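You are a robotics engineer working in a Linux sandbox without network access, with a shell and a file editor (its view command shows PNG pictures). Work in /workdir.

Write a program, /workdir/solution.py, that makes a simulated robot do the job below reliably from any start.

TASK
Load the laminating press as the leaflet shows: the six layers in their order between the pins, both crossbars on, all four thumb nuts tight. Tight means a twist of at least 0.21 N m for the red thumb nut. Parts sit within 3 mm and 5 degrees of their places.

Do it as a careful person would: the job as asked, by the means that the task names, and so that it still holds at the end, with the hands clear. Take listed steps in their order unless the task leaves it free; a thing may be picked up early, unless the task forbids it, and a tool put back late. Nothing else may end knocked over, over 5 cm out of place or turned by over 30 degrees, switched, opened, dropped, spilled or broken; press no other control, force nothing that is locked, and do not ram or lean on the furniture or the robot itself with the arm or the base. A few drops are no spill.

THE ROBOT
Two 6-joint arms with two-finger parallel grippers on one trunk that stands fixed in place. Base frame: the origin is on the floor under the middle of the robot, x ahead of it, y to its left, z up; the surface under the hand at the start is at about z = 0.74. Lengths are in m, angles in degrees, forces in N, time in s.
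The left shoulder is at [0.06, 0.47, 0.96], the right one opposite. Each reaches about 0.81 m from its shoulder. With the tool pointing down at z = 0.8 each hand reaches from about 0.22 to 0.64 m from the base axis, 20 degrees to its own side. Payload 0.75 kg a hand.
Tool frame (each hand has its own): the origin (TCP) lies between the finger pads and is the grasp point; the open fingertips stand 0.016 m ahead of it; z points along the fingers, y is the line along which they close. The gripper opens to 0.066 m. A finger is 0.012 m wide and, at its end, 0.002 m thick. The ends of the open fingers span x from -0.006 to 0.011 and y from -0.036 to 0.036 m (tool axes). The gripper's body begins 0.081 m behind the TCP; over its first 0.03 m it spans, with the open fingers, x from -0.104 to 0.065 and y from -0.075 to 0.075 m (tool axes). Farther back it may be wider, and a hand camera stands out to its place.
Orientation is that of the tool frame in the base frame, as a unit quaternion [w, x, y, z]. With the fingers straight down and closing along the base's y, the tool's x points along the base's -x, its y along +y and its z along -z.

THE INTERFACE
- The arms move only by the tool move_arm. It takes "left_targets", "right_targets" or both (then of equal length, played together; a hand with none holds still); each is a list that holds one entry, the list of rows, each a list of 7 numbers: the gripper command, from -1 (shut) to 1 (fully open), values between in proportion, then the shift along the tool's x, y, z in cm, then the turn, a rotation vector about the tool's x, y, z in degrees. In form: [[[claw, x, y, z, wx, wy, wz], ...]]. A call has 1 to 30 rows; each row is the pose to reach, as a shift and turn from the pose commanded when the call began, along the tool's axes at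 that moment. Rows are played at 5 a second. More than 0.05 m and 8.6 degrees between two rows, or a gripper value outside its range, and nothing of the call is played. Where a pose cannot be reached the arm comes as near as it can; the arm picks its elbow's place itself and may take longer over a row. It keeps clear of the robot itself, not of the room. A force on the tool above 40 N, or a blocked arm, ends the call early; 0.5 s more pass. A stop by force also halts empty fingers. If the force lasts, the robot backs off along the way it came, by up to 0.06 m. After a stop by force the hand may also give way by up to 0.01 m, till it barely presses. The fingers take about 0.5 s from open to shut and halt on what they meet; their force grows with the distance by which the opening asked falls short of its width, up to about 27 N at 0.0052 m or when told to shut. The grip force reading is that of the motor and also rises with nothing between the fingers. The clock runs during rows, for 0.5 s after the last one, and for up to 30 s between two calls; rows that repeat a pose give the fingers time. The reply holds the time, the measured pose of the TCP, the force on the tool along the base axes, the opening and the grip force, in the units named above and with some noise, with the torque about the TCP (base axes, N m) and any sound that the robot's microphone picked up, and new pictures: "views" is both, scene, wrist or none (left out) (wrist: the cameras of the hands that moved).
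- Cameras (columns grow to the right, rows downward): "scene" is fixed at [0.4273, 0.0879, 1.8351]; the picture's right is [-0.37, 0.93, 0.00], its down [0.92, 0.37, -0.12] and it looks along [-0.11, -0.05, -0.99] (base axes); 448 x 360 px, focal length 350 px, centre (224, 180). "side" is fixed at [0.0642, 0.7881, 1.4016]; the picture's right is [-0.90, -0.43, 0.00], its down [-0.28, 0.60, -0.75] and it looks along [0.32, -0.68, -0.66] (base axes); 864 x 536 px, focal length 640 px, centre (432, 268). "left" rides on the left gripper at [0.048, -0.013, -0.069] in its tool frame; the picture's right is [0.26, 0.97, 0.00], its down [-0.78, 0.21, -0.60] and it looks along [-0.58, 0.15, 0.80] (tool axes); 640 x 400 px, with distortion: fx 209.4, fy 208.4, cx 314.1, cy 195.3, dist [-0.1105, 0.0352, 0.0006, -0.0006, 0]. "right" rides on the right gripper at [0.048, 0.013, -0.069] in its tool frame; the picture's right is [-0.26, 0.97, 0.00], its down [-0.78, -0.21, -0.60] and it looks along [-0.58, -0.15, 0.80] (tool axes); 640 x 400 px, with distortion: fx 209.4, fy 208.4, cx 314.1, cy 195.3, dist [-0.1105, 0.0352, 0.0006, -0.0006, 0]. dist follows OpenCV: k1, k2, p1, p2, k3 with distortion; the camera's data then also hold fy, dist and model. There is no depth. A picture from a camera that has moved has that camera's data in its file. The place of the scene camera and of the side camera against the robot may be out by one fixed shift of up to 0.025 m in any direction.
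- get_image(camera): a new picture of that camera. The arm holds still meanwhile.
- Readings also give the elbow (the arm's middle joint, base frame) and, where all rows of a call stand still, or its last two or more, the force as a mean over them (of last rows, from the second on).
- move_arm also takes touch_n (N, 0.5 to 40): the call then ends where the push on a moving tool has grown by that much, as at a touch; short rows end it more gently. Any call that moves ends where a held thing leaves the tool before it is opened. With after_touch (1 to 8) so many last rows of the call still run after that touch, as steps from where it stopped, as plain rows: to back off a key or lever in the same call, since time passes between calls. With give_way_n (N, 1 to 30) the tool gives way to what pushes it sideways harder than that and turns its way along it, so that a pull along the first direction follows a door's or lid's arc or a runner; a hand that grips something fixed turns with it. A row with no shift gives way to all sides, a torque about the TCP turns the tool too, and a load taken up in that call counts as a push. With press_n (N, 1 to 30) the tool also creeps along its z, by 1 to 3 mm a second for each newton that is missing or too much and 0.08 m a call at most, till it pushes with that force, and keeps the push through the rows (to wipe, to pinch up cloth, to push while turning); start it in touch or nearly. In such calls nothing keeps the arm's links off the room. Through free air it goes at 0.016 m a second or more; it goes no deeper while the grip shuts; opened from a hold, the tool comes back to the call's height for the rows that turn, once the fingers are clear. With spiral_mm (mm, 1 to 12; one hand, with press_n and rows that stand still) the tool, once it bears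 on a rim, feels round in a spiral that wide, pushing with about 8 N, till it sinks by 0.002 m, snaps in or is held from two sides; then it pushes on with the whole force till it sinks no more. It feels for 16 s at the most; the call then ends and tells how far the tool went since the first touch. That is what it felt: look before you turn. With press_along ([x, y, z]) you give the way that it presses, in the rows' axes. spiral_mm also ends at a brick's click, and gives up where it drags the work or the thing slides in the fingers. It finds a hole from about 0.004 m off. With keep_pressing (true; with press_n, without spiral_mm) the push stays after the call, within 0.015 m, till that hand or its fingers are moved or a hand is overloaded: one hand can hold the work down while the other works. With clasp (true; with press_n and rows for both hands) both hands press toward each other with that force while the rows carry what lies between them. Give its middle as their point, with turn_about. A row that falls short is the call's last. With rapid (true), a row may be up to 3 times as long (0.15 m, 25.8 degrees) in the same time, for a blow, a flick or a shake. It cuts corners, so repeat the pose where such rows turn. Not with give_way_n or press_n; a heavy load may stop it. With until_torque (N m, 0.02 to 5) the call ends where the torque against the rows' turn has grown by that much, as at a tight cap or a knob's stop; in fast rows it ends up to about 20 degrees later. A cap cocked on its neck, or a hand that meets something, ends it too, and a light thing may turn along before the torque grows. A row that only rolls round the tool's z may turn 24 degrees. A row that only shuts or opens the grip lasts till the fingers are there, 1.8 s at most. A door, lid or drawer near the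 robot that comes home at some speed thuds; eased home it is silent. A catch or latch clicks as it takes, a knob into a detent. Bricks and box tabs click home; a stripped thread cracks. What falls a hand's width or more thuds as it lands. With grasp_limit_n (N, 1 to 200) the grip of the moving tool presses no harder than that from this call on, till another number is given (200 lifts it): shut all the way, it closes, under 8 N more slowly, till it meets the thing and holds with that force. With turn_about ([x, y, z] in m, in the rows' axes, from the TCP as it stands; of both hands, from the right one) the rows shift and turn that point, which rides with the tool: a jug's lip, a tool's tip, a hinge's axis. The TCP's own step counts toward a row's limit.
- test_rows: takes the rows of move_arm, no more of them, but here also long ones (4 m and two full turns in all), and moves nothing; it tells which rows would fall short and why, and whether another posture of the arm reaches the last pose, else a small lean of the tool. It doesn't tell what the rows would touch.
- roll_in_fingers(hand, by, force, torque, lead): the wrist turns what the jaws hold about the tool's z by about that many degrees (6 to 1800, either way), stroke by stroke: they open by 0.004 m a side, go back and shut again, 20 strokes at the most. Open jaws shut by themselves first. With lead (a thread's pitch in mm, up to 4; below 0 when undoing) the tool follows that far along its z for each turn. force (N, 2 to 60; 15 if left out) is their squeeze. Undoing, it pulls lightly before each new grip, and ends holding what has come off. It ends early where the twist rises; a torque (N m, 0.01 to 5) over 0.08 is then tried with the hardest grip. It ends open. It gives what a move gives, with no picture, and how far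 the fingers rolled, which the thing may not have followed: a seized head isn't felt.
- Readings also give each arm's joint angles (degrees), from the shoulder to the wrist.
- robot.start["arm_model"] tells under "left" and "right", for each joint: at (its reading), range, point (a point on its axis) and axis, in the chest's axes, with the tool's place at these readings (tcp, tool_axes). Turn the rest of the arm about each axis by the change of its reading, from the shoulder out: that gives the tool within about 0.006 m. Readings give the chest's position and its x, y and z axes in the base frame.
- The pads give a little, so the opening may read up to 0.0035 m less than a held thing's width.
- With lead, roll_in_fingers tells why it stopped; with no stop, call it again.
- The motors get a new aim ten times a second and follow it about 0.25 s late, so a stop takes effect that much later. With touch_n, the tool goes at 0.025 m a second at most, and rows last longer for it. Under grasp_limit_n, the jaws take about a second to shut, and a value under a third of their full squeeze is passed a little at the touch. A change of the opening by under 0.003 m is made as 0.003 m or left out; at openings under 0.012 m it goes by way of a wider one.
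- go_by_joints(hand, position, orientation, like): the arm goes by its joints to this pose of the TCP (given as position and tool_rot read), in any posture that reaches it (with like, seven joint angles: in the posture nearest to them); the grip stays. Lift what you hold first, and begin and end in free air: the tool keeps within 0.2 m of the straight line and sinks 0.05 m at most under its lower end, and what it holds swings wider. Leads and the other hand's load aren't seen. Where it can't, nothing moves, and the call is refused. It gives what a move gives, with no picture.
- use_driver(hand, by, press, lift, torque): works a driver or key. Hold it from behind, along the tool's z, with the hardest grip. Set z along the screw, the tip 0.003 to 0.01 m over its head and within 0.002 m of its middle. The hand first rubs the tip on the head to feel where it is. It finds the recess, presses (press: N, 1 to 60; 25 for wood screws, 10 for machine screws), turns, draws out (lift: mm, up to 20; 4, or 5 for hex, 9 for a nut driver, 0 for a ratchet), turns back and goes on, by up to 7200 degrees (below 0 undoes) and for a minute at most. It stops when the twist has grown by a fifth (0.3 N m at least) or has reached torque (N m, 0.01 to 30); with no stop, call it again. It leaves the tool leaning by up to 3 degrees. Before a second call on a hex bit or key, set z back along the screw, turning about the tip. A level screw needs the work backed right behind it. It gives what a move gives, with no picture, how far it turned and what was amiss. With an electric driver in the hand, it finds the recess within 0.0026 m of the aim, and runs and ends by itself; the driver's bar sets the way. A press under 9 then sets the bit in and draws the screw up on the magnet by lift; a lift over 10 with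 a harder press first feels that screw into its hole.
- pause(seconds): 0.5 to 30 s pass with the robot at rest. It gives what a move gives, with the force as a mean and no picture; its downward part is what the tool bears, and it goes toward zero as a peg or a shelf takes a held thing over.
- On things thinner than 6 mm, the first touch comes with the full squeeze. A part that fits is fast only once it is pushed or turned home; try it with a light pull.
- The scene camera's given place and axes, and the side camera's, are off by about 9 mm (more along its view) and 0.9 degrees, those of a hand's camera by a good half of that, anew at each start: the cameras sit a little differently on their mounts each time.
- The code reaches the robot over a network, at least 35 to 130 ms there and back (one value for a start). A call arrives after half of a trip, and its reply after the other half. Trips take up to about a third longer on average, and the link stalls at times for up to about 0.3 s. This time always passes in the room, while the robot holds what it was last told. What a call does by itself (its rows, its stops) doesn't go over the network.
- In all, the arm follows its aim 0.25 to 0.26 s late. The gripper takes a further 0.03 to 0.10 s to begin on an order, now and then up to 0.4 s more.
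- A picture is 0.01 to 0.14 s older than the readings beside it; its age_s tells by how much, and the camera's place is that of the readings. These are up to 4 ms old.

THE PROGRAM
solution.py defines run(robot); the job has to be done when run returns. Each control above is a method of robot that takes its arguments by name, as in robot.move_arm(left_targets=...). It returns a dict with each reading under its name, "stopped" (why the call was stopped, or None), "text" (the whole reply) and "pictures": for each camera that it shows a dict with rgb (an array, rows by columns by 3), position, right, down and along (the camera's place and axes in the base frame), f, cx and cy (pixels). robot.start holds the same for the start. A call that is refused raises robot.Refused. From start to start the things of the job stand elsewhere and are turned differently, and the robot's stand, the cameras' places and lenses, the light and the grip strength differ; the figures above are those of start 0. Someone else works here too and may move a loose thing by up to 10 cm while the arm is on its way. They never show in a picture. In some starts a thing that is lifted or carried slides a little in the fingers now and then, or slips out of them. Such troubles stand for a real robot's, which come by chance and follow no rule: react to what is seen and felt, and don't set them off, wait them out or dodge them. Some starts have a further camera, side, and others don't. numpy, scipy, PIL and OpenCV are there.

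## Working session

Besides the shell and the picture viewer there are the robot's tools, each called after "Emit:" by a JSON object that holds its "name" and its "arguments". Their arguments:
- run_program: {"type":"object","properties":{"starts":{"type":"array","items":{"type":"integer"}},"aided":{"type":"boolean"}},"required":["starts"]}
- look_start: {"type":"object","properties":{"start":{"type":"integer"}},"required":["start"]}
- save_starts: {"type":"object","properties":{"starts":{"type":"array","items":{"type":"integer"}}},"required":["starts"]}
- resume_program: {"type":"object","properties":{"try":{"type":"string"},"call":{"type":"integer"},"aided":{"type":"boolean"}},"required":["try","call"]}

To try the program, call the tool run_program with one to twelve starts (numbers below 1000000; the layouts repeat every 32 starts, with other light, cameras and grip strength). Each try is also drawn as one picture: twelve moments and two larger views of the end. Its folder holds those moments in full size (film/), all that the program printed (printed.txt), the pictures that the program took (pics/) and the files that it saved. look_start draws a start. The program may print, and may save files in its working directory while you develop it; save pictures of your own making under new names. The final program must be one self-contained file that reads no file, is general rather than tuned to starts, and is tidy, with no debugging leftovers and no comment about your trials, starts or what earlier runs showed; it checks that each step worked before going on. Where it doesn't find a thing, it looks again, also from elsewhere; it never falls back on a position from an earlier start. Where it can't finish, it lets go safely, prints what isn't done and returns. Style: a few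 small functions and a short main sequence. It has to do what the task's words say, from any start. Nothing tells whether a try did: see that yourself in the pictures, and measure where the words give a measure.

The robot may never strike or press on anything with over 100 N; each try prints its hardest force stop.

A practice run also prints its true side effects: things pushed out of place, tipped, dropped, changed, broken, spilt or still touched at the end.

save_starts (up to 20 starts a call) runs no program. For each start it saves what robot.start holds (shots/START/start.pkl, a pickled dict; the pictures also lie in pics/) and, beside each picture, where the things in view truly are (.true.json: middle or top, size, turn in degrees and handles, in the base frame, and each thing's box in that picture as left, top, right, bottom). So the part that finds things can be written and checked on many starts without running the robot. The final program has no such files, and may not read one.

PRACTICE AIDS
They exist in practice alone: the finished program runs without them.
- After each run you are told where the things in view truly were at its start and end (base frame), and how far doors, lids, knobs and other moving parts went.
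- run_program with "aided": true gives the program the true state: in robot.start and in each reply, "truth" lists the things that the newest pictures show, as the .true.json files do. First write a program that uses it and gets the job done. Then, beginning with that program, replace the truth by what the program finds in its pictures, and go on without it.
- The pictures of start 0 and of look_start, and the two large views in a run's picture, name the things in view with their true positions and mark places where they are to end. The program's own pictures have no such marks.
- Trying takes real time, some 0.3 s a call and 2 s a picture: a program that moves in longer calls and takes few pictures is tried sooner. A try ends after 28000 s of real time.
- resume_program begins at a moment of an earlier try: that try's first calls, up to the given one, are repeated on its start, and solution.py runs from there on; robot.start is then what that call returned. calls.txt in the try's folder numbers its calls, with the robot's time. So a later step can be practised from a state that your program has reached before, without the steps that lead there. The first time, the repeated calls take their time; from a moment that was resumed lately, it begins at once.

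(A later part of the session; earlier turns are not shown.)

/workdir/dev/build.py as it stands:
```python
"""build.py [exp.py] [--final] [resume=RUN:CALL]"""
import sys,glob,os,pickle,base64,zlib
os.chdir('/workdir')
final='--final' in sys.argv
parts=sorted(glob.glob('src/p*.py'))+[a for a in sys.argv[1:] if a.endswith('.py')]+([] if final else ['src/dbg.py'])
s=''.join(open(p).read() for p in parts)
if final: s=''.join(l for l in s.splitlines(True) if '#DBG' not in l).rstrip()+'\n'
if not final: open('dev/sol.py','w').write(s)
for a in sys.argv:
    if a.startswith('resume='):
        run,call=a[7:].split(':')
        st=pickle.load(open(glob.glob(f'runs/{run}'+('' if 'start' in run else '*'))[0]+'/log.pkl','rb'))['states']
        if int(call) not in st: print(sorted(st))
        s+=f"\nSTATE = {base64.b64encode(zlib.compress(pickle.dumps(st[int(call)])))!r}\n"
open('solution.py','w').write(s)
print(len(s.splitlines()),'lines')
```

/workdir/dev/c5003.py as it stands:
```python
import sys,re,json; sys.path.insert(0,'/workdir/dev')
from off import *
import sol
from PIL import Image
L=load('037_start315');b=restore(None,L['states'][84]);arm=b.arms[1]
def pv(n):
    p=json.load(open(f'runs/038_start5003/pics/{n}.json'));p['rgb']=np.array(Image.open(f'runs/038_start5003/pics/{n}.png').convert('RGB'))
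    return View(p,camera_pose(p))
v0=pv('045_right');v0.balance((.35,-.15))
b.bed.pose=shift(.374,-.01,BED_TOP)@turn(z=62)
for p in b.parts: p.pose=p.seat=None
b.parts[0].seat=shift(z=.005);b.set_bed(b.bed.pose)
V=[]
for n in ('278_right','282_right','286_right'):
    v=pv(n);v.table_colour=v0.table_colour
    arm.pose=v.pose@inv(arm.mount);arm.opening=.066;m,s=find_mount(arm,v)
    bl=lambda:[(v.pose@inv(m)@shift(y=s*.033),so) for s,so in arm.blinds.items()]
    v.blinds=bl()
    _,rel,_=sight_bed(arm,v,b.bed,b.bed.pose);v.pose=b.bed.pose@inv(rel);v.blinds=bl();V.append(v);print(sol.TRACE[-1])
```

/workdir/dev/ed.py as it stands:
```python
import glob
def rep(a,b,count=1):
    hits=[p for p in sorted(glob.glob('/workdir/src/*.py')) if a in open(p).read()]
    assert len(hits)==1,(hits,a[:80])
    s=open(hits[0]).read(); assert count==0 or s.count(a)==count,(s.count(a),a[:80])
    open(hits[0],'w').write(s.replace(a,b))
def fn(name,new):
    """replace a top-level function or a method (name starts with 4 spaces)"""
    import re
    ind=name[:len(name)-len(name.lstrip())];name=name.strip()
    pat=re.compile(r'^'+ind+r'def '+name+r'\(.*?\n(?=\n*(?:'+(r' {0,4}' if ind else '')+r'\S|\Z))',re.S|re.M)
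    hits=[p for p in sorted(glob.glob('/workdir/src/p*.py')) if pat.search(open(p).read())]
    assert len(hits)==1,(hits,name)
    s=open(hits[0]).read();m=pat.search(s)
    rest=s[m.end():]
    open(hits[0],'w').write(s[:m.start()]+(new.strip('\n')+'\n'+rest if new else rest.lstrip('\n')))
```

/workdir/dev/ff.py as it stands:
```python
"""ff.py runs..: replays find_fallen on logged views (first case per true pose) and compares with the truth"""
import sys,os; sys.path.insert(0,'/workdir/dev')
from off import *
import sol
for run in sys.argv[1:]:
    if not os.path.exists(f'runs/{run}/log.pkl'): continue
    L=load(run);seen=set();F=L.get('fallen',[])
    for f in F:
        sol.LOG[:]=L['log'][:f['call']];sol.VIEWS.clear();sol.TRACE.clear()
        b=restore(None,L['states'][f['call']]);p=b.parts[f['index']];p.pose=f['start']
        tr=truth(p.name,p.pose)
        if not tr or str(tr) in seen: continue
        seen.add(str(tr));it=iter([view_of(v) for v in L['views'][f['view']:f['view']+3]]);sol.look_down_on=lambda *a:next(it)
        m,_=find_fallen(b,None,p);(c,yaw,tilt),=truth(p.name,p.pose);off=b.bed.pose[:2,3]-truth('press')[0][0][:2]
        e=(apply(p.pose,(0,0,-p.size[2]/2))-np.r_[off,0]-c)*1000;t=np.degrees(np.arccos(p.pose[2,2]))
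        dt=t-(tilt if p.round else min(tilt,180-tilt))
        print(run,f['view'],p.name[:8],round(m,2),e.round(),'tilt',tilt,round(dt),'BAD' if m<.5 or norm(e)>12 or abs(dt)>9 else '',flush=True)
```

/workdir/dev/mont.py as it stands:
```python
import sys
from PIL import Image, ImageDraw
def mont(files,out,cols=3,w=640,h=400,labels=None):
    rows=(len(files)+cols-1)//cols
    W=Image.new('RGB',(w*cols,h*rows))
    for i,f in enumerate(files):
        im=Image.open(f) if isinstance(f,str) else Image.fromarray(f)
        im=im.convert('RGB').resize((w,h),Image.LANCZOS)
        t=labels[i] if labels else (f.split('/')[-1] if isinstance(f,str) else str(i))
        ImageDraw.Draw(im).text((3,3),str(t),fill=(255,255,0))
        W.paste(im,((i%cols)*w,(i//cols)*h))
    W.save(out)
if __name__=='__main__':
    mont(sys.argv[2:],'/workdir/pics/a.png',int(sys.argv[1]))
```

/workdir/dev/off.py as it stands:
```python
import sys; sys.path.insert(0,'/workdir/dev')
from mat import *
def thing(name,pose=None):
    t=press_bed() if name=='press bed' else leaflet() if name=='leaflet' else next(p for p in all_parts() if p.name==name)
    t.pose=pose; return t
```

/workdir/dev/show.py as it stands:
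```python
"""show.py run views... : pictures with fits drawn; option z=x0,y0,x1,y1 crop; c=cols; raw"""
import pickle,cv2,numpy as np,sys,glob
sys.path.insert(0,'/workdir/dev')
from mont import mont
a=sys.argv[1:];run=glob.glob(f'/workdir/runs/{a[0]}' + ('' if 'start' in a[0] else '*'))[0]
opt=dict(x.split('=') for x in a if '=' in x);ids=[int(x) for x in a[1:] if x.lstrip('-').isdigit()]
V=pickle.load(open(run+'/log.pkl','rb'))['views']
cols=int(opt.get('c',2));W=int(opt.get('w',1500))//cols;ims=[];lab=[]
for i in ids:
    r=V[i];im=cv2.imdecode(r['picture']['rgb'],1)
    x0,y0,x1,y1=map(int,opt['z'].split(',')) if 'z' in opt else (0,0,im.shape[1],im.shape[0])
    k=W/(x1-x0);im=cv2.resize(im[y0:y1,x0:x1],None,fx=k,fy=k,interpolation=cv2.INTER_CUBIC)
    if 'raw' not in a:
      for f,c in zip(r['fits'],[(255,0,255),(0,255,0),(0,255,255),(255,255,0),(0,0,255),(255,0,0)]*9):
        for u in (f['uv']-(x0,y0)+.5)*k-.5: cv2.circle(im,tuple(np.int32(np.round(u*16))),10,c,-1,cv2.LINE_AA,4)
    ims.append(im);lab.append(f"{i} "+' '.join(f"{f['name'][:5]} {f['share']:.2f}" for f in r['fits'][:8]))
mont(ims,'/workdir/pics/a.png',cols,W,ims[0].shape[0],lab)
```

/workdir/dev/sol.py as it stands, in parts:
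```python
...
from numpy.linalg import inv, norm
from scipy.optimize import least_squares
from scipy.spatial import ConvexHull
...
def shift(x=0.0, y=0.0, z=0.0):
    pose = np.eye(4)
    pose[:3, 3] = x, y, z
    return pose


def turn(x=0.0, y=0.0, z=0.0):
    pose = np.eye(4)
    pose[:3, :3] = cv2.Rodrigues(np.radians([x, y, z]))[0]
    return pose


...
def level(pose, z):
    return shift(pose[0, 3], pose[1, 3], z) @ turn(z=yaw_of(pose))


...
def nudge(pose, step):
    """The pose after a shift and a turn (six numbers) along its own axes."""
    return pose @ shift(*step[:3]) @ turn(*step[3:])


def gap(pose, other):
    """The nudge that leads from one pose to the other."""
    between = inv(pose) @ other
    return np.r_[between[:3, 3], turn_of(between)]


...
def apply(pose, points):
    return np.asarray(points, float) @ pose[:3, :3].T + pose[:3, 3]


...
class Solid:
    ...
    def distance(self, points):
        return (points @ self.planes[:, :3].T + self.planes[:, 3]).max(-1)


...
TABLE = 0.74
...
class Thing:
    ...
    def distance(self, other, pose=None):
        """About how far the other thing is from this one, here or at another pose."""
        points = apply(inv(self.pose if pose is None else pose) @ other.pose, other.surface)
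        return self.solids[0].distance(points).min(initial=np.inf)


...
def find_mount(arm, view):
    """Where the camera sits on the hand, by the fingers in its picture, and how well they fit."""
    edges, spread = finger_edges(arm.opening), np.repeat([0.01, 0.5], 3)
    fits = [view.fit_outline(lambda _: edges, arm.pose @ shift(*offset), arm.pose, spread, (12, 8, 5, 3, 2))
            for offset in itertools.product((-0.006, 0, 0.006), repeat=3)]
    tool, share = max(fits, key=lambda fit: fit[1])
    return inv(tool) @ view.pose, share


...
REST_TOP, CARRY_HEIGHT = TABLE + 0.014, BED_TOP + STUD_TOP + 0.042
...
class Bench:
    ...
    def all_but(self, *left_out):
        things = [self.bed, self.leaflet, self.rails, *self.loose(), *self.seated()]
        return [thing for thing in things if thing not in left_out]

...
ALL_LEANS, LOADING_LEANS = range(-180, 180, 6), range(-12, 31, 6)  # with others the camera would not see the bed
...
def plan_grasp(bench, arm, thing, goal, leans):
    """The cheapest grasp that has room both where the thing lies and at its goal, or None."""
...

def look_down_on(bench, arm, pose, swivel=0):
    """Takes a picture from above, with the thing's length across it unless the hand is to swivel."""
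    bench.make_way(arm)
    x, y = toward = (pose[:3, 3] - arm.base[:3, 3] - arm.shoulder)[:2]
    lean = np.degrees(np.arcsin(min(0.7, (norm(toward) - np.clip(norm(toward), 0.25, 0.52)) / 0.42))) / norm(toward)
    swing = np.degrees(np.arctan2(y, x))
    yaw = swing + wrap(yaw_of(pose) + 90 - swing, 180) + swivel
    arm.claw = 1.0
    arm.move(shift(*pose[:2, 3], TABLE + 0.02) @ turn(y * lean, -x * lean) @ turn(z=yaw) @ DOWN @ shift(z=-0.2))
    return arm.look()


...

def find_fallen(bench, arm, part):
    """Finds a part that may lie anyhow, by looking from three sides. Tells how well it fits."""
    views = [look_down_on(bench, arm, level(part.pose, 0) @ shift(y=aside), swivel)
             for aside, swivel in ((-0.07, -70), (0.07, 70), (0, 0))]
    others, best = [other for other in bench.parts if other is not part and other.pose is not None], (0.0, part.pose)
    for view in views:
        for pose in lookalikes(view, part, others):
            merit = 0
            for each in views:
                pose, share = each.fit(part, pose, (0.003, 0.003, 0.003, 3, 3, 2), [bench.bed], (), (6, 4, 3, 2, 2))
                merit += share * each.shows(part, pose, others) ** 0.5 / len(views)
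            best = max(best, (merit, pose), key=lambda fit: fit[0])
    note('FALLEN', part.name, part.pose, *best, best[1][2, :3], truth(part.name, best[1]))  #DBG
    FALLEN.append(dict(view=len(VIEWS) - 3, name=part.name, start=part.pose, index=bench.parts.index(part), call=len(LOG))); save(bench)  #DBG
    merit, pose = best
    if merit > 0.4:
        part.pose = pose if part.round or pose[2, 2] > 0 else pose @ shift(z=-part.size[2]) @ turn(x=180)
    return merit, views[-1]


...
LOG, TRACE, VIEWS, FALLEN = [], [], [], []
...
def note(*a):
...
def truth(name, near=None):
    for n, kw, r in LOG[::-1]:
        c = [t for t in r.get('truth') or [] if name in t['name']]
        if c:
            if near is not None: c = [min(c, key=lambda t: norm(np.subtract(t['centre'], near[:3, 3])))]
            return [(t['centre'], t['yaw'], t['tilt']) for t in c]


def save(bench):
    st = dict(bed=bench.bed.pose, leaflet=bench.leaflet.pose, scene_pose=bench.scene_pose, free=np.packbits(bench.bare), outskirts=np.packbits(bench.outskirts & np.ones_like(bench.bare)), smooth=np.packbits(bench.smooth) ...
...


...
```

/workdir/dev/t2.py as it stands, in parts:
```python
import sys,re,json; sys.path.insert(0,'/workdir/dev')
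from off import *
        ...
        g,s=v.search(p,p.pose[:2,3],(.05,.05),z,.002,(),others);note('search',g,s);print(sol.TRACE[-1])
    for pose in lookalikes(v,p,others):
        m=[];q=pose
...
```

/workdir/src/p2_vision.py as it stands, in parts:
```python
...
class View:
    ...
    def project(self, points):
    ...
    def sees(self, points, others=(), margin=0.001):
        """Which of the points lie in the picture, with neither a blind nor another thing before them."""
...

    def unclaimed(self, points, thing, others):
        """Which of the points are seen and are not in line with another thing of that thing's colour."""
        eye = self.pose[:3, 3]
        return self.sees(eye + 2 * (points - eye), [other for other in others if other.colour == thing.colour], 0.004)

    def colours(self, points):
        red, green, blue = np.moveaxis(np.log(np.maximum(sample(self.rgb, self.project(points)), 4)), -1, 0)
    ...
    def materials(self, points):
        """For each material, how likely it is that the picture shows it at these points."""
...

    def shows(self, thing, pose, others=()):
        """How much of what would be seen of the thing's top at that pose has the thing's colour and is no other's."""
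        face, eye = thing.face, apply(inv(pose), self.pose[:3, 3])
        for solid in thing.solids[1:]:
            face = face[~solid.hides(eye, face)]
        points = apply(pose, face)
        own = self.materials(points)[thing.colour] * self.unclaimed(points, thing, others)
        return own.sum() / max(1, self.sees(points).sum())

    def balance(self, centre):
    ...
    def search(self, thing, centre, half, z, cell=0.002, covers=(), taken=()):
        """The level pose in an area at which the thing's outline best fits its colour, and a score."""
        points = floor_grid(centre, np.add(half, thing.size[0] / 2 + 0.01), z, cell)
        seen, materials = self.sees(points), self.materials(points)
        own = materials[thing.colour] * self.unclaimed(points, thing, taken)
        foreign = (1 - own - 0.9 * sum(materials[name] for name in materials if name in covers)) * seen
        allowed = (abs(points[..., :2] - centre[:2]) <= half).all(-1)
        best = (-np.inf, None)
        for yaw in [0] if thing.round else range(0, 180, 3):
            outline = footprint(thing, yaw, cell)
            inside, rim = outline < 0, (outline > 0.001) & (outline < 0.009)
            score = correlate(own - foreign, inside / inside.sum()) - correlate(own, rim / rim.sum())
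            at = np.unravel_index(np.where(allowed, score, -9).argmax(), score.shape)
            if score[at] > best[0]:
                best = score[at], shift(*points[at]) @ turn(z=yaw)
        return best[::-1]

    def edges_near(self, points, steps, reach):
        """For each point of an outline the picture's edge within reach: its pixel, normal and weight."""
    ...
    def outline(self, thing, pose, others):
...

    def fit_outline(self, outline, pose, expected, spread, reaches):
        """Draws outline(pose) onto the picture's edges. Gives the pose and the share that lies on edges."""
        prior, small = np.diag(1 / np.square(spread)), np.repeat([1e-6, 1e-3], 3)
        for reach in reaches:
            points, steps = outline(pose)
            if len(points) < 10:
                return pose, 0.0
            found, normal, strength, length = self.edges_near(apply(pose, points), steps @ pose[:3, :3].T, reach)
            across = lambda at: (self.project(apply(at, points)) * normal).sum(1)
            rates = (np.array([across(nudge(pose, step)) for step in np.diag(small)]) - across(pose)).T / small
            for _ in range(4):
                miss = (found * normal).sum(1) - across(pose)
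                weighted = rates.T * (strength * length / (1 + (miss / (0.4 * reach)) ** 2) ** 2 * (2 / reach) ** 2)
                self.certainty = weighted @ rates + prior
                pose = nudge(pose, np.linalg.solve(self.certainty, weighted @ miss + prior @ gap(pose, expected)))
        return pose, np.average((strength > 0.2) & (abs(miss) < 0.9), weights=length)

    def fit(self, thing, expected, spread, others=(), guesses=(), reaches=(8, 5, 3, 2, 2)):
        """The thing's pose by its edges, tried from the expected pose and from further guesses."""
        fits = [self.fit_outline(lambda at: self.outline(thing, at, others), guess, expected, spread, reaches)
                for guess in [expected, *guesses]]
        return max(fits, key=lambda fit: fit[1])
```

```bash
cd /workdir && cat > dev/t.py <<'E'
import sys; sys.path.insert(0,'/workdir/dev')
from ed import *
fn('    fit_outline','')
fn('    fit','''
    def fit(self, thing, expected, spread, others=(), guesses=(), reaches=(8, 5, 3, 2, 2)):
        """The thing's pose by its edges, tried from the expected pose and from further guesses."""
        fits = [fit_outline([self], lambda view, at: view.outline(thing, at, others), guess, expected, spread, reaches)
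                for guess in [expected, *guesses]]
        return max(fits, key=lambda fit: fit[1])


def fit_outline(views, outline, pose, expected, spread, reaches):
    """Draws outline(view, pose) onto the pictures' edges. Gives the pose and the share that lies on edges."""
    def across(at):
        return (np.vstack([view.project(apply(at, points)) for view, points, _ in lines]) * normal).sum(1)

    prior, small = np.diag(1 / np.square(spread)), np.repeat([1e-6, 1e-3], 3)
    for reach in reaches:
        lines = [line for line in ((view, *outline(view, pose)) for view in views) if len(line[1]) >= 10]
        if not lines:
            return pose, 0.0
        edges = [view.edges_near(apply(pose, points), steps @ pose[:3, :3].T, reach) for view, points, steps in lines]
        found, normal, strength, length = map(np.concatenate, zip(*edges))
        rates = (np.array([across(nudge(pose, step)) for step in np.diag(small)]) - across(pose)).T / small
        for _ in range(4):
            miss = (found * normal).sum(1) - across(pose)
            weighted = rates.T * (strength * length / (1 + (miss / (0.4 * reach)) ** 2) ** 2 * (2 / reach) ** 2)
            views[0].certainty = certainty = weighted @ rates + prior
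            pose = nudge(pose, np.linalg.solve(certainty, weighted @ miss + prior @ gap(pose, expected)))
    return pose, np.average((strength > 0.2) & (abs(miss) < 0.9), weights=length)
''')
rep("view.fit_outline(lambda _: edges, arm.pose","fit_outline([view], lambda *_: edges, arm.pose")
rep('''    def unclaimed(self, points, thing, others):
        """Which of the points are seen and are not in line with another thing of that thing's colour."""
        eye = self.pose[:3, 3]
        return self.sees(eye + 2 * (points - eye), [other for other in others if other.colour == thing.colour], 0.004)

''','')
rep('''    def shows(self, thing, pose, others=()):''','''    def likeness(self, points, thing, others):
        """How likely it is that the points show the thing's colour, leaving out other things of that colour."""
        eye, twins = self.pose[:3, 3], [other for other in others if other.colour == thing.colour]
        return self.materials(points)[thing.colour] * self.sees(eye + 2 * (points - eye), twins, 0.004)

    def shows(self, thing, pose, others=()):''')
rep('''        own = self.materials(points)[thing.colour] * self.unclaimed(points, thing, others)
        return own.sum() / max(1, self.sees(points).sum())
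''','''        return self.likeness(points, thing, others).sum() / max(1, self.sees(points).sum())
''')
rep('''        seen, materials = self.sees(points), self.materials(points)
        own = materials[thing.colour] * self.unclaimed(points, thing, taken)
''','''        seen, materials, own = self.sees(points), self.materials(points), self.likeness(points, thing, taken)
''')
fn('lookalikes','''
def lookalikes(bench, views, part, others):
    """For each way that the part may be rolled, the pose at which it best keeps to its colour in all pictures."""
    cell, shape = 0.004, (110, 110, 40)
    space = np.r_[part.pose[:2, 3] - 0.22, TABLE - 2 * cell] + cell * np.moveaxis(np.indices(shape), 0, -1)
    odds = np.mean([view.likeness(space, part, others) + 0.3 * ~view.sees(space) for view in views], 0)
    odds *= (space[..., 2] > TABLE - 1.5 * cell) & (bench.bed.solids[0].distance(apply(inv(bench.bed.pose), space)) > -cell)
    odds, space = odds.ravel(), space.reshape(-1, 3)
    middles = np.argsort(-odds * np.random.default_rng(0).uniform(0.8, 1, len(odds)))[:1500]
    body = np.array(list(itertools.product(np.linspace(-1, 1, 11), (-0.85, 0, 0.85), [0]))) * part.size / 2.1
    poses = []
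    for tilts in lies(part):
        steps = [np.int64(np.rint(apply(tilt, body) / cell)) @ (shape[1] * shape[2], shape[2], 1) for tilt in tilts]
        scores = np.array([odds.take(middles[:, None] + step, mode="clip").mean(1) for step in steps])
        tilt, middle = np.unravel_index(scores.argmax(), scores.shape)
        poses.append(shift(*space[middles[middle]]) @ tilts[tilt] @ shift(z=part.size[2] / 2))
    return poses


def lies(part):
    if part.round:
        return [[turn(z=yaw) @ turn(x=roll)] for roll in (0, 35, 90, 180) for yaw in range(0, 360 if roll % 180 else 1, 30)]
    return [[turn(z=yaw) @ turn(y=pitch) @ turn(x=roll) for yaw in range(0, 180, 5) for pitch in range(-30, 31, 6)]
            for roll in range(-75, 91, 15)]
''')
fn('find_fallen','''
def find_fallen(bench, arm, part):
    """Finds a part that may lie anyhow, by looking from all sides. Tells how well it fits."""
    views = [look_down_on(bench, arm, level(part.pose, 0) @ shift(x, y), swivel) for x, y, swivel in SIDE_VIEWS]
    others, best = [other for other in bench.all_but(part) if other is not bench.rails], (0.0, part.pose)
    for pose in lookalikes(bench, views, part, others):
        pose, joint = fit_outline(views, lambda view, at: view.outline(part, at, [bench.bed]), pose, pose,
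                              np.repeat([0.01, 10], 3), (10, 8, 6, 4, 3, 3))
        merit = np.mean([view.fit(part, pose, np.repeat([0.001, 0.3], 3), [bench.bed], (), (3, 2))[1]
                         * view.shows(part, pose, others) ** 0.5 for view in views])
        note('    candidate', pose, joint, merit)  #DBG
        best = max(best, (merit, pose), key=lambda fit: fit[0])
    note('FALLEN', part.name, part.pose, *best, best[1][2, :3], truth(part.name, best[1]))  #DBG
    FALLEN.append(dict(view=len(VIEWS) - len(views), count=len(views), name=part.name, start=part.pose, index=bench.parts.index(part), call=len(LOG))); save(bench)  #DBG
    merit, pose = best
    if merit > 0.4:
        part.pose = pose if part.round or pose[2, 2] > 0 else pose @ shift(z=-part.size[2]) @ turn(x=180)
    return merit, views[-1]
''')
rep('''def look_down_on(bench''','''SIDE_VIEWS = (0, -0.07, -70), (-0.08, 0, 0), (0, 0.07, 70), (0.08, 0, 0), (0, 0, 0)  # the hand's offset and swivel


def look_down_on(bench''')
E
python3 dev/t.py; python3 dev/build.py; cp dev/c5003.py dev/t2.py; cat >> dev/t2.py <<'E'
import time
sol.SIDE_VIEWS=sol.SIDE_VIEWS[:3]
it=iter(V);sol.look_down_on=lambda *a:next(it)
p=b.parts[1];p.pose=shift(.40,-.03,REST_TOP)@turn(z=62);sol.TRACE.clear();t=time.time()
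find_fallen(b,arm,p);print('\n'.join(sol.TRACE),time.time()-t)
b.rails.surface=b.rails.surface[:0]
g=plan_grasp(b,arm,p,shift(.4,-.4,.742),ALL_LEANS);print(g)
E
python3 dev/t2.py; ls runs/*/log.pkl | sed 's/runs.//; s/.log.pkl//' | tr '\n' ' '
```

```text
1683 lines
0 v1: calib right 0.87 [-0.0002 -0.0044 -0.0011 0.68 0.27 -1.05]
0 v2: calib right 0.82 [-0.0067 -0.0066 -0.0027 0.0255 0.66 -0.89]
0 v3: calib right 0.78 [0.0001 0.0006 -0.0021 1.13 0.99 -0.97]
0 v3:     candidate <0.4081 -0.0339 0.8093 y62.0 t82.6> 0.641 0.507
0 v3:     candidate <0.4213 -0.0383 0.7932 y68.1 t69.7> 0.172 0.0794
0 v3:     candidate <0.4178 -0.0488 0.7366 y62.1 t46.1> 0 0
0 v3:     candidate <0.4256 -0.0337 0.7881 y62.2 t53.0> 0.299 0.0943
0 v3:     candidate <0.4188 -0.0342 0.7407 y55.9 t15.1> 0.264 0.0257
0 v3:     candidate <0.4177 -0.0335 0.7405 y55.2 t0.4> 0.268 0.0226
0 v3:     candidate <0.4208 -0.0363 0.7407 y62.3 t15.6> 0 0
0 v3:     candidate <0.4297 -0.0329 0.7680 y70.9 t38.8> 0.409 0.304
0 v3:     candidate <0.4205 -0.0196 0.7924 y62.4 t50.4> 0.524 0.392
0 v3:     candidate <0.4301 -0.0390 0.7627 y62.7 t30.0> 0.732 0.402
0 v3:     candidate <0.4060 -0.0326 0.8085 y64.8 t86.5> 0.492 0.434
0 v3:     candidate <0.4117 -0.0146 0.7923 y62.3 t67.1> 0.515 0.361
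0 v3: FALLEN green backing strip <0.4000 -0.0300 0.7540 y62.0 t0.0> 0.507 <0.4081 -0.0339 0.8093 y62.0 t82.6> [-0.0048 -0.99 0.13] None 3.212736129760742
Grasp(cost=np.float64(4.500000000000001), approach=array([[-1.   ,  0.   ,  0.   ,  0.003],
       [ 0.   ,  0.   ,  1.   , -0.031],
       [-0.   ,  1.   , -0.   , -0.001],
       [ 0.   ,  0.   ,  0.   ,  1.   ]]), held=array([[-1.   ,  0.   ,  0.   ,  0.003],
       [ 0.   ,  0.   ,  1.   , -0.031],
       [-0.   ,  1.   , -0.   , -0.001],
       [ 0.   ,  0.   ,  0.   ,  1.   ]]), opening=np.float64(0.016))
003_start0 004_start0 006_start0 007_start0 008_start0 009_start0 010_start0 010_start9 011_start9 012_start0 013_start0 014_start0 015_start0 016_start0 017_start0 018_start0 019_start0 020_start2 020_start3 021_start2 021_start3 022_start1 022_start10 022_start11 022_start12 022_start13 022_start2 022_start4 022_start5 022_start6 022_start7 022_start8 022_start9 023_start1 023_start10 023_start12 023_start14 023_start15 023_start16 023_start2 023_start4 023_start5 023_start7 023_start8 024_start15 024_start17 024_start18 024_start19 024_start20 024_start21 024_start22 024_start23 024_start24 024_start25 024_start26 024_start4 025_start25 026_start27 026_start28 026_start29 026_start30 026_start31 026_start64 026_start67 026_start68 026_start70 026_start73 026_start77 026_start86 028_start101 028_start111 028_start113 028_start114 028_start115 028_start116 028_start120 028_start121 028_start86 028_start98 033_start111 034_start111 035_start111 036_start111 036_start114 036_start202 036_start213 036_start225 036_start231 036_start238 036_start240 036_start247 036_start264 036_start268 036_start86 037_start111 037_start114 037_start213 037_start225 037_start238 037_start300 037_start307 037_start315 037_start318 037_start324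 037_start340 037_start86 
```

```bash
cd /workdir && cat > dev/t.py <<'E'
import sys; sys.path.insert(0,'/workdir/dev')
from ed import *
fn('lies','')
fn('lookalikes','''
def lookalikes(bench, views, part, others):
    """For each way that the part may be rolled, the pose at which it best keeps to its colour in all pictures."""
    cell, corner, rng = 0.004, np.r_[part.pose[:2, 3] - 0.22, TABLE - 0.006], np.random.default_rng(0)
    space = corner + cell * np.moveaxis(np.indices((110, 110, 40)), 0, -1)
    odds = np.mean([view.likeness(space, part, others) + 0.3 * ~view.sees(space) for view in views], 0)
    odds *= bench.bed.solids[0].distance(apply(inv(bench.bed.pose), space)) > -0.006
    likeliest = space.reshape(-1, 3)[np.argsort(-odds, None)[:300 if part.round else 6000]]
    body = np.array(list(itertools.product(np.linspace(-1, 1, 11), (-1, -0.4, 0.4, 1), (-1, 1))))
    body *= part.size / (3.2 if part.round else 2.15)
    for roll in (0, 180, *(35, 90) * 8) if part.round else range(-75, 91, 15):
        tries = np.c_[rng.choice(likeliest, 6000), rng.uniform((roll, -30, 0), (roll, 30, 360), (6000, 3))]
        for scatter in (2, 2, 1, 1, 0.5, 0):
            turns = Rotation.from_euler("xyz", tries[:, 3:], degrees=True).as_matrix()
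            points = (turns @ body.T + (tries[:, :3] - corner)[..., None]).transpose(1, 0, 2) / cell
            best = tries[np.argsort(-map_coordinates(odds, points, order=1).mean(1))[:30]]
            tries = np.repeat(best, 30, 0) + rng.normal(size=(900, 6)) * np.repeat([0.003, 2], 3) * scatter
        x, y, z, roll, pitch, yaw = best[0]
        yield shift(x, y, z) @ turn(z=yaw) @ turn(y=pitch) @ turn(x=roll) @ shift(z=part.size[2] / 2)
''')
rep("from scipy.optimize import","from scipy.ndimage import map_coordinates\nfrom scipy.optimize import")
E
python3 dev/t.py; python3 dev/build.py;python3 dev/t2.py | head -17; sed -i "s/f\['view'\]+3\]\]);/f['view']+f.get('count',3)]]);sol.SIDE_VIEWS=[(0,0,0)]*f.get('count',3);/" dev/ff.py; (time python3 dev/ff.py $(cd runs; ls -d 037*)) 2>&1
```

```text
1679 lines
0 v1: calib right 0.87 [-0.0002 -0.0044 -0.0011 0.68 0.27 -1.05]
0 v2: calib right 0.82 [-0.0067 -0.0066 -0.0027 0.0255 0.66 -0.89]
0 v3: calib right 0.78 [0.0001 0.0006 -0.0021 1.13 0.99 -0.97]
0 v3:     candidate <0.4109 -0.0352 0.7927 y-117.9 t87.8> 0.696 0.622
0 v3:     candidate <0.4325 -0.0156 0.7951 y-117.7 t68.8> 0.685 0.509
0 v3:     candidate <0.4206 -0.0196 0.7923 y-117.7 t50.4> 0.521 0.397
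0 v3:     candidate <0.4207 -0.0193 0.7923 y-117.9 t50.4> 0.551 0.421
0 v3:     candidate <0.4335 -0.0036 0.7964 y-117.8 t36.5> 0.584 0.331
0 v3:     candidate <0.4357 -0.0349 0.7764 y-117.2 t3.5> 0.527 0.276
0 v3:     candidate <0.4352 -0.0358 0.7754 y62.8 t2.4> 0.556 0.287
0 v3:     candidate <0.4134 -0.0356 0.7871 y77.3 t57.4> 0.33 0.307
0 v3:     candidate <0.4074 -0.0445 0.7917 y62.3 t50.4> 0.505 0.387
0 v3:     candidate <0.4323 -0.0158 0.7949 y62.4 t69.0> 0.671 0.537
0 v3:     candidate <0.4109 -0.0352 0.7927 y62.1 t87.7> 0.705 0.623
0 v3:     candidate <0.4109 -0.0352 0.7928 y62.1 t87.8> 0.714 0.626
0 v3: FALLEN green backing strip <0.4000 -0.0300 0.7540 y62.0 t0.0> 0.626 <0.4109 -0.0352 0.7928 y62.1 t87.8> [-0.0049 1.00 -0.0386] None 3.6512558460235596
Grasp(cost=np.float64(4.500000000000001), approach=array([[-1.   ,  0.   ,  0.   ,  0.003],
037_start111 37 plywood  0.74 [ 1.  0. -0.] tilt 0 2 
037_start213 64 black ca 0.84 [ 6.  1. -1.] tilt 0 0 
037_start238 26 cork pad 0.92 [-1. -0. -1.] tilt 0 3 
037_start238 43 green ba 0.97 [ 1. -0.  1.] tilt 0 2 
037_start300 53 white la 0.87 [ 1. -0.  1.] tilt 0 1 
037_start307 65 black ca 0.87 [-4. -2. -2.] tilt 0 1 
037_start318 53 white la 0.9 [-0. -1.  0.] tilt 0 1 
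037_start324 45 plywood  0.9 [ 0. -1. -1.] tilt 0 1 
037_start324 91 crossbar 0.8 [5. 2. 1.] tilt 0 13 BAD

real	0m38.663s
user	0m48.039s
sys	0m1.982s
```

```bash
cd /workdir && cat >> dev/ff.py <<'E'
        if os.environ.get('V') and (m<.5 or norm(e)>12 or abs(dt)>9): print('\n'.join(sol.TRACE))
E
V=1 python3 dev/ff.py 037_start324; python3 dev/show.py 037_start324 91 92 93 c=2 raw
```

```text
037_start324 45 plywood  0.9 [ 0. -1. -1.] tilt 0 1 
037_start324 91 crossbar 0.8 [5. 2. 1.] tilt 0 13 BAD
410 v2:     candidate <0.5663 -0.1990 0.7512 y-86.8 t66.0> 0.47 0.437
410 v2:     candidate <0.5663 -0.1989 0.7512 y-86.8 t66.0> 0.466 0.436
410 v2:     candidate <0.5668 -0.1990 0.7591 y-86.8 t50.0> 0.563 0.5
410 v2:     candidate <0.5580 -0.1993 0.7588 y93.2 t12.8> 0.901 0.794
410 v2:     candidate <0.5580 -0.1993 0.7588 y93.2 t13.0> 0.901 0.793
410 v2:     candidate <0.5580 -0.1993 0.7588 y-86.8 t12.7> 0.9 0.799
410 v2:     candidate <0.5580 -0.1993 0.7588 y-86.8 t12.9> 0.9 0.794
410 v2:     candidate <0.5667 -0.1986 0.7592 y93.2 t49.6> 0.568 0.507
410 v2:     candidate <0.5668 -0.1991 0.7591 y93.2 t50.1> 0.568 0.5
410 v2:     candidate <0.5663 -0.1990 0.7513 y93.2 t65.9> 0.464 0.434
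410 v2:     candidate <0.5663 -0.1990 0.7512 y93.2 t66.1> 0.465 0.435
410 v2:     candidate <0.5500 -0.1999 0.7446 y-86.8 t65.4> 0.505 0.467
410 v2: FALLEN crossbar <0.5570 -0.1980 0.7580 y93.0 t0.0> 0.799 <0.5580 -0.1993 0.7588 y-86.8 t12.7> [0.0017 0.22 0.98] [([0.54, -0.203, 0.749], -87.0, 0)]
```

View /workdir/pics/a.png

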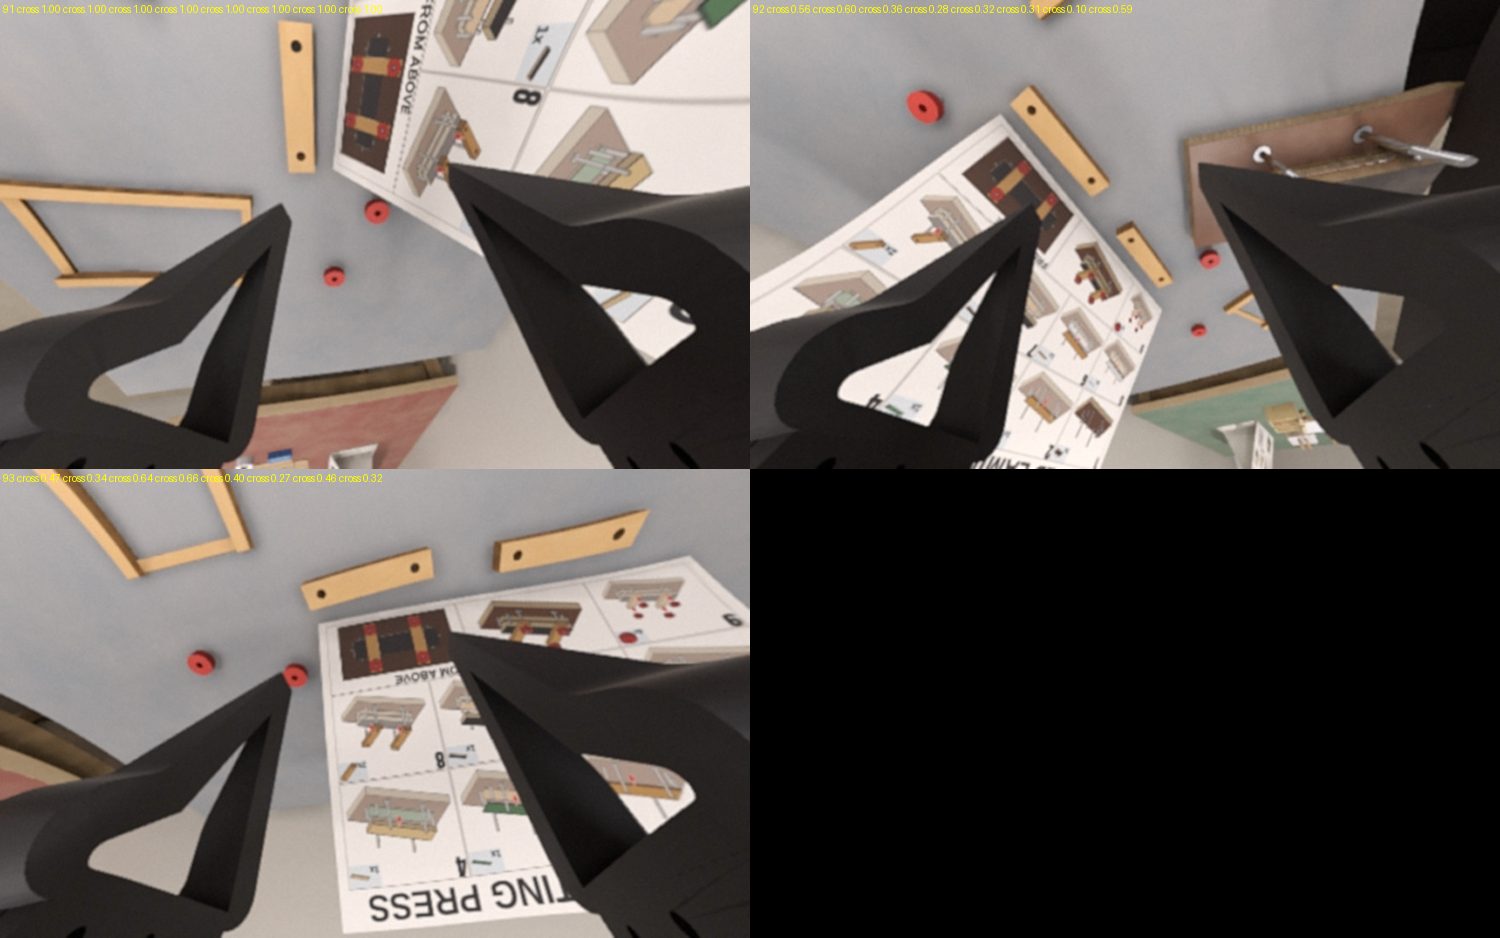

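```bash
cd /workdir && ls dev src && wc -l src/*.py
```

```text
dev:
a1.py
a10.py
a11.py
a2.py
a3.py
a4.py
a5.py
a5.txt
a6.py
a7.py
a8.py
a9.py
b1.py
b2.py
b3.py
b4.py
b5.py
b6.py
b7.py
b8.py
b9.py
base.py
build.py
c5003.py
col.py
drop.py
e0.py
e1.py
e2.py
e20.py
e21.py
e22.py
e3.py
e4.py
e5.py
e6.py
e7.py
e8.py
ed.py
ent.py
fake.py
ff.py
final_038.py
geo.py
lint.py
mat.py
mkdrop.sh
mont.py
moved.py
off.py
plot.py
scn.py
show.py
slips.py
sol.py
src_026
src_028b
src_037
src_038
sv.py
t.py
t2.py
tr.sh
turns.py
vis.py

src:
dbg.py
p1_geometry.py
p2_vision.py
p3_arm.py
p4_bench.py
p5_plans.py
p6_handling.py
p7_nuts.py
p9_main.py
  102 src/dbg.py
  191 src/p1_geometry.py
  185 src/p2_vision.py
  279 src/p3_arm.py
  143 src/p4_bench.py
  202 src/p5_plans.py
  447 src/p6_handling.py
   79 src/p7_nuts.py
   51 src/p9_main.py
 1679 total
```

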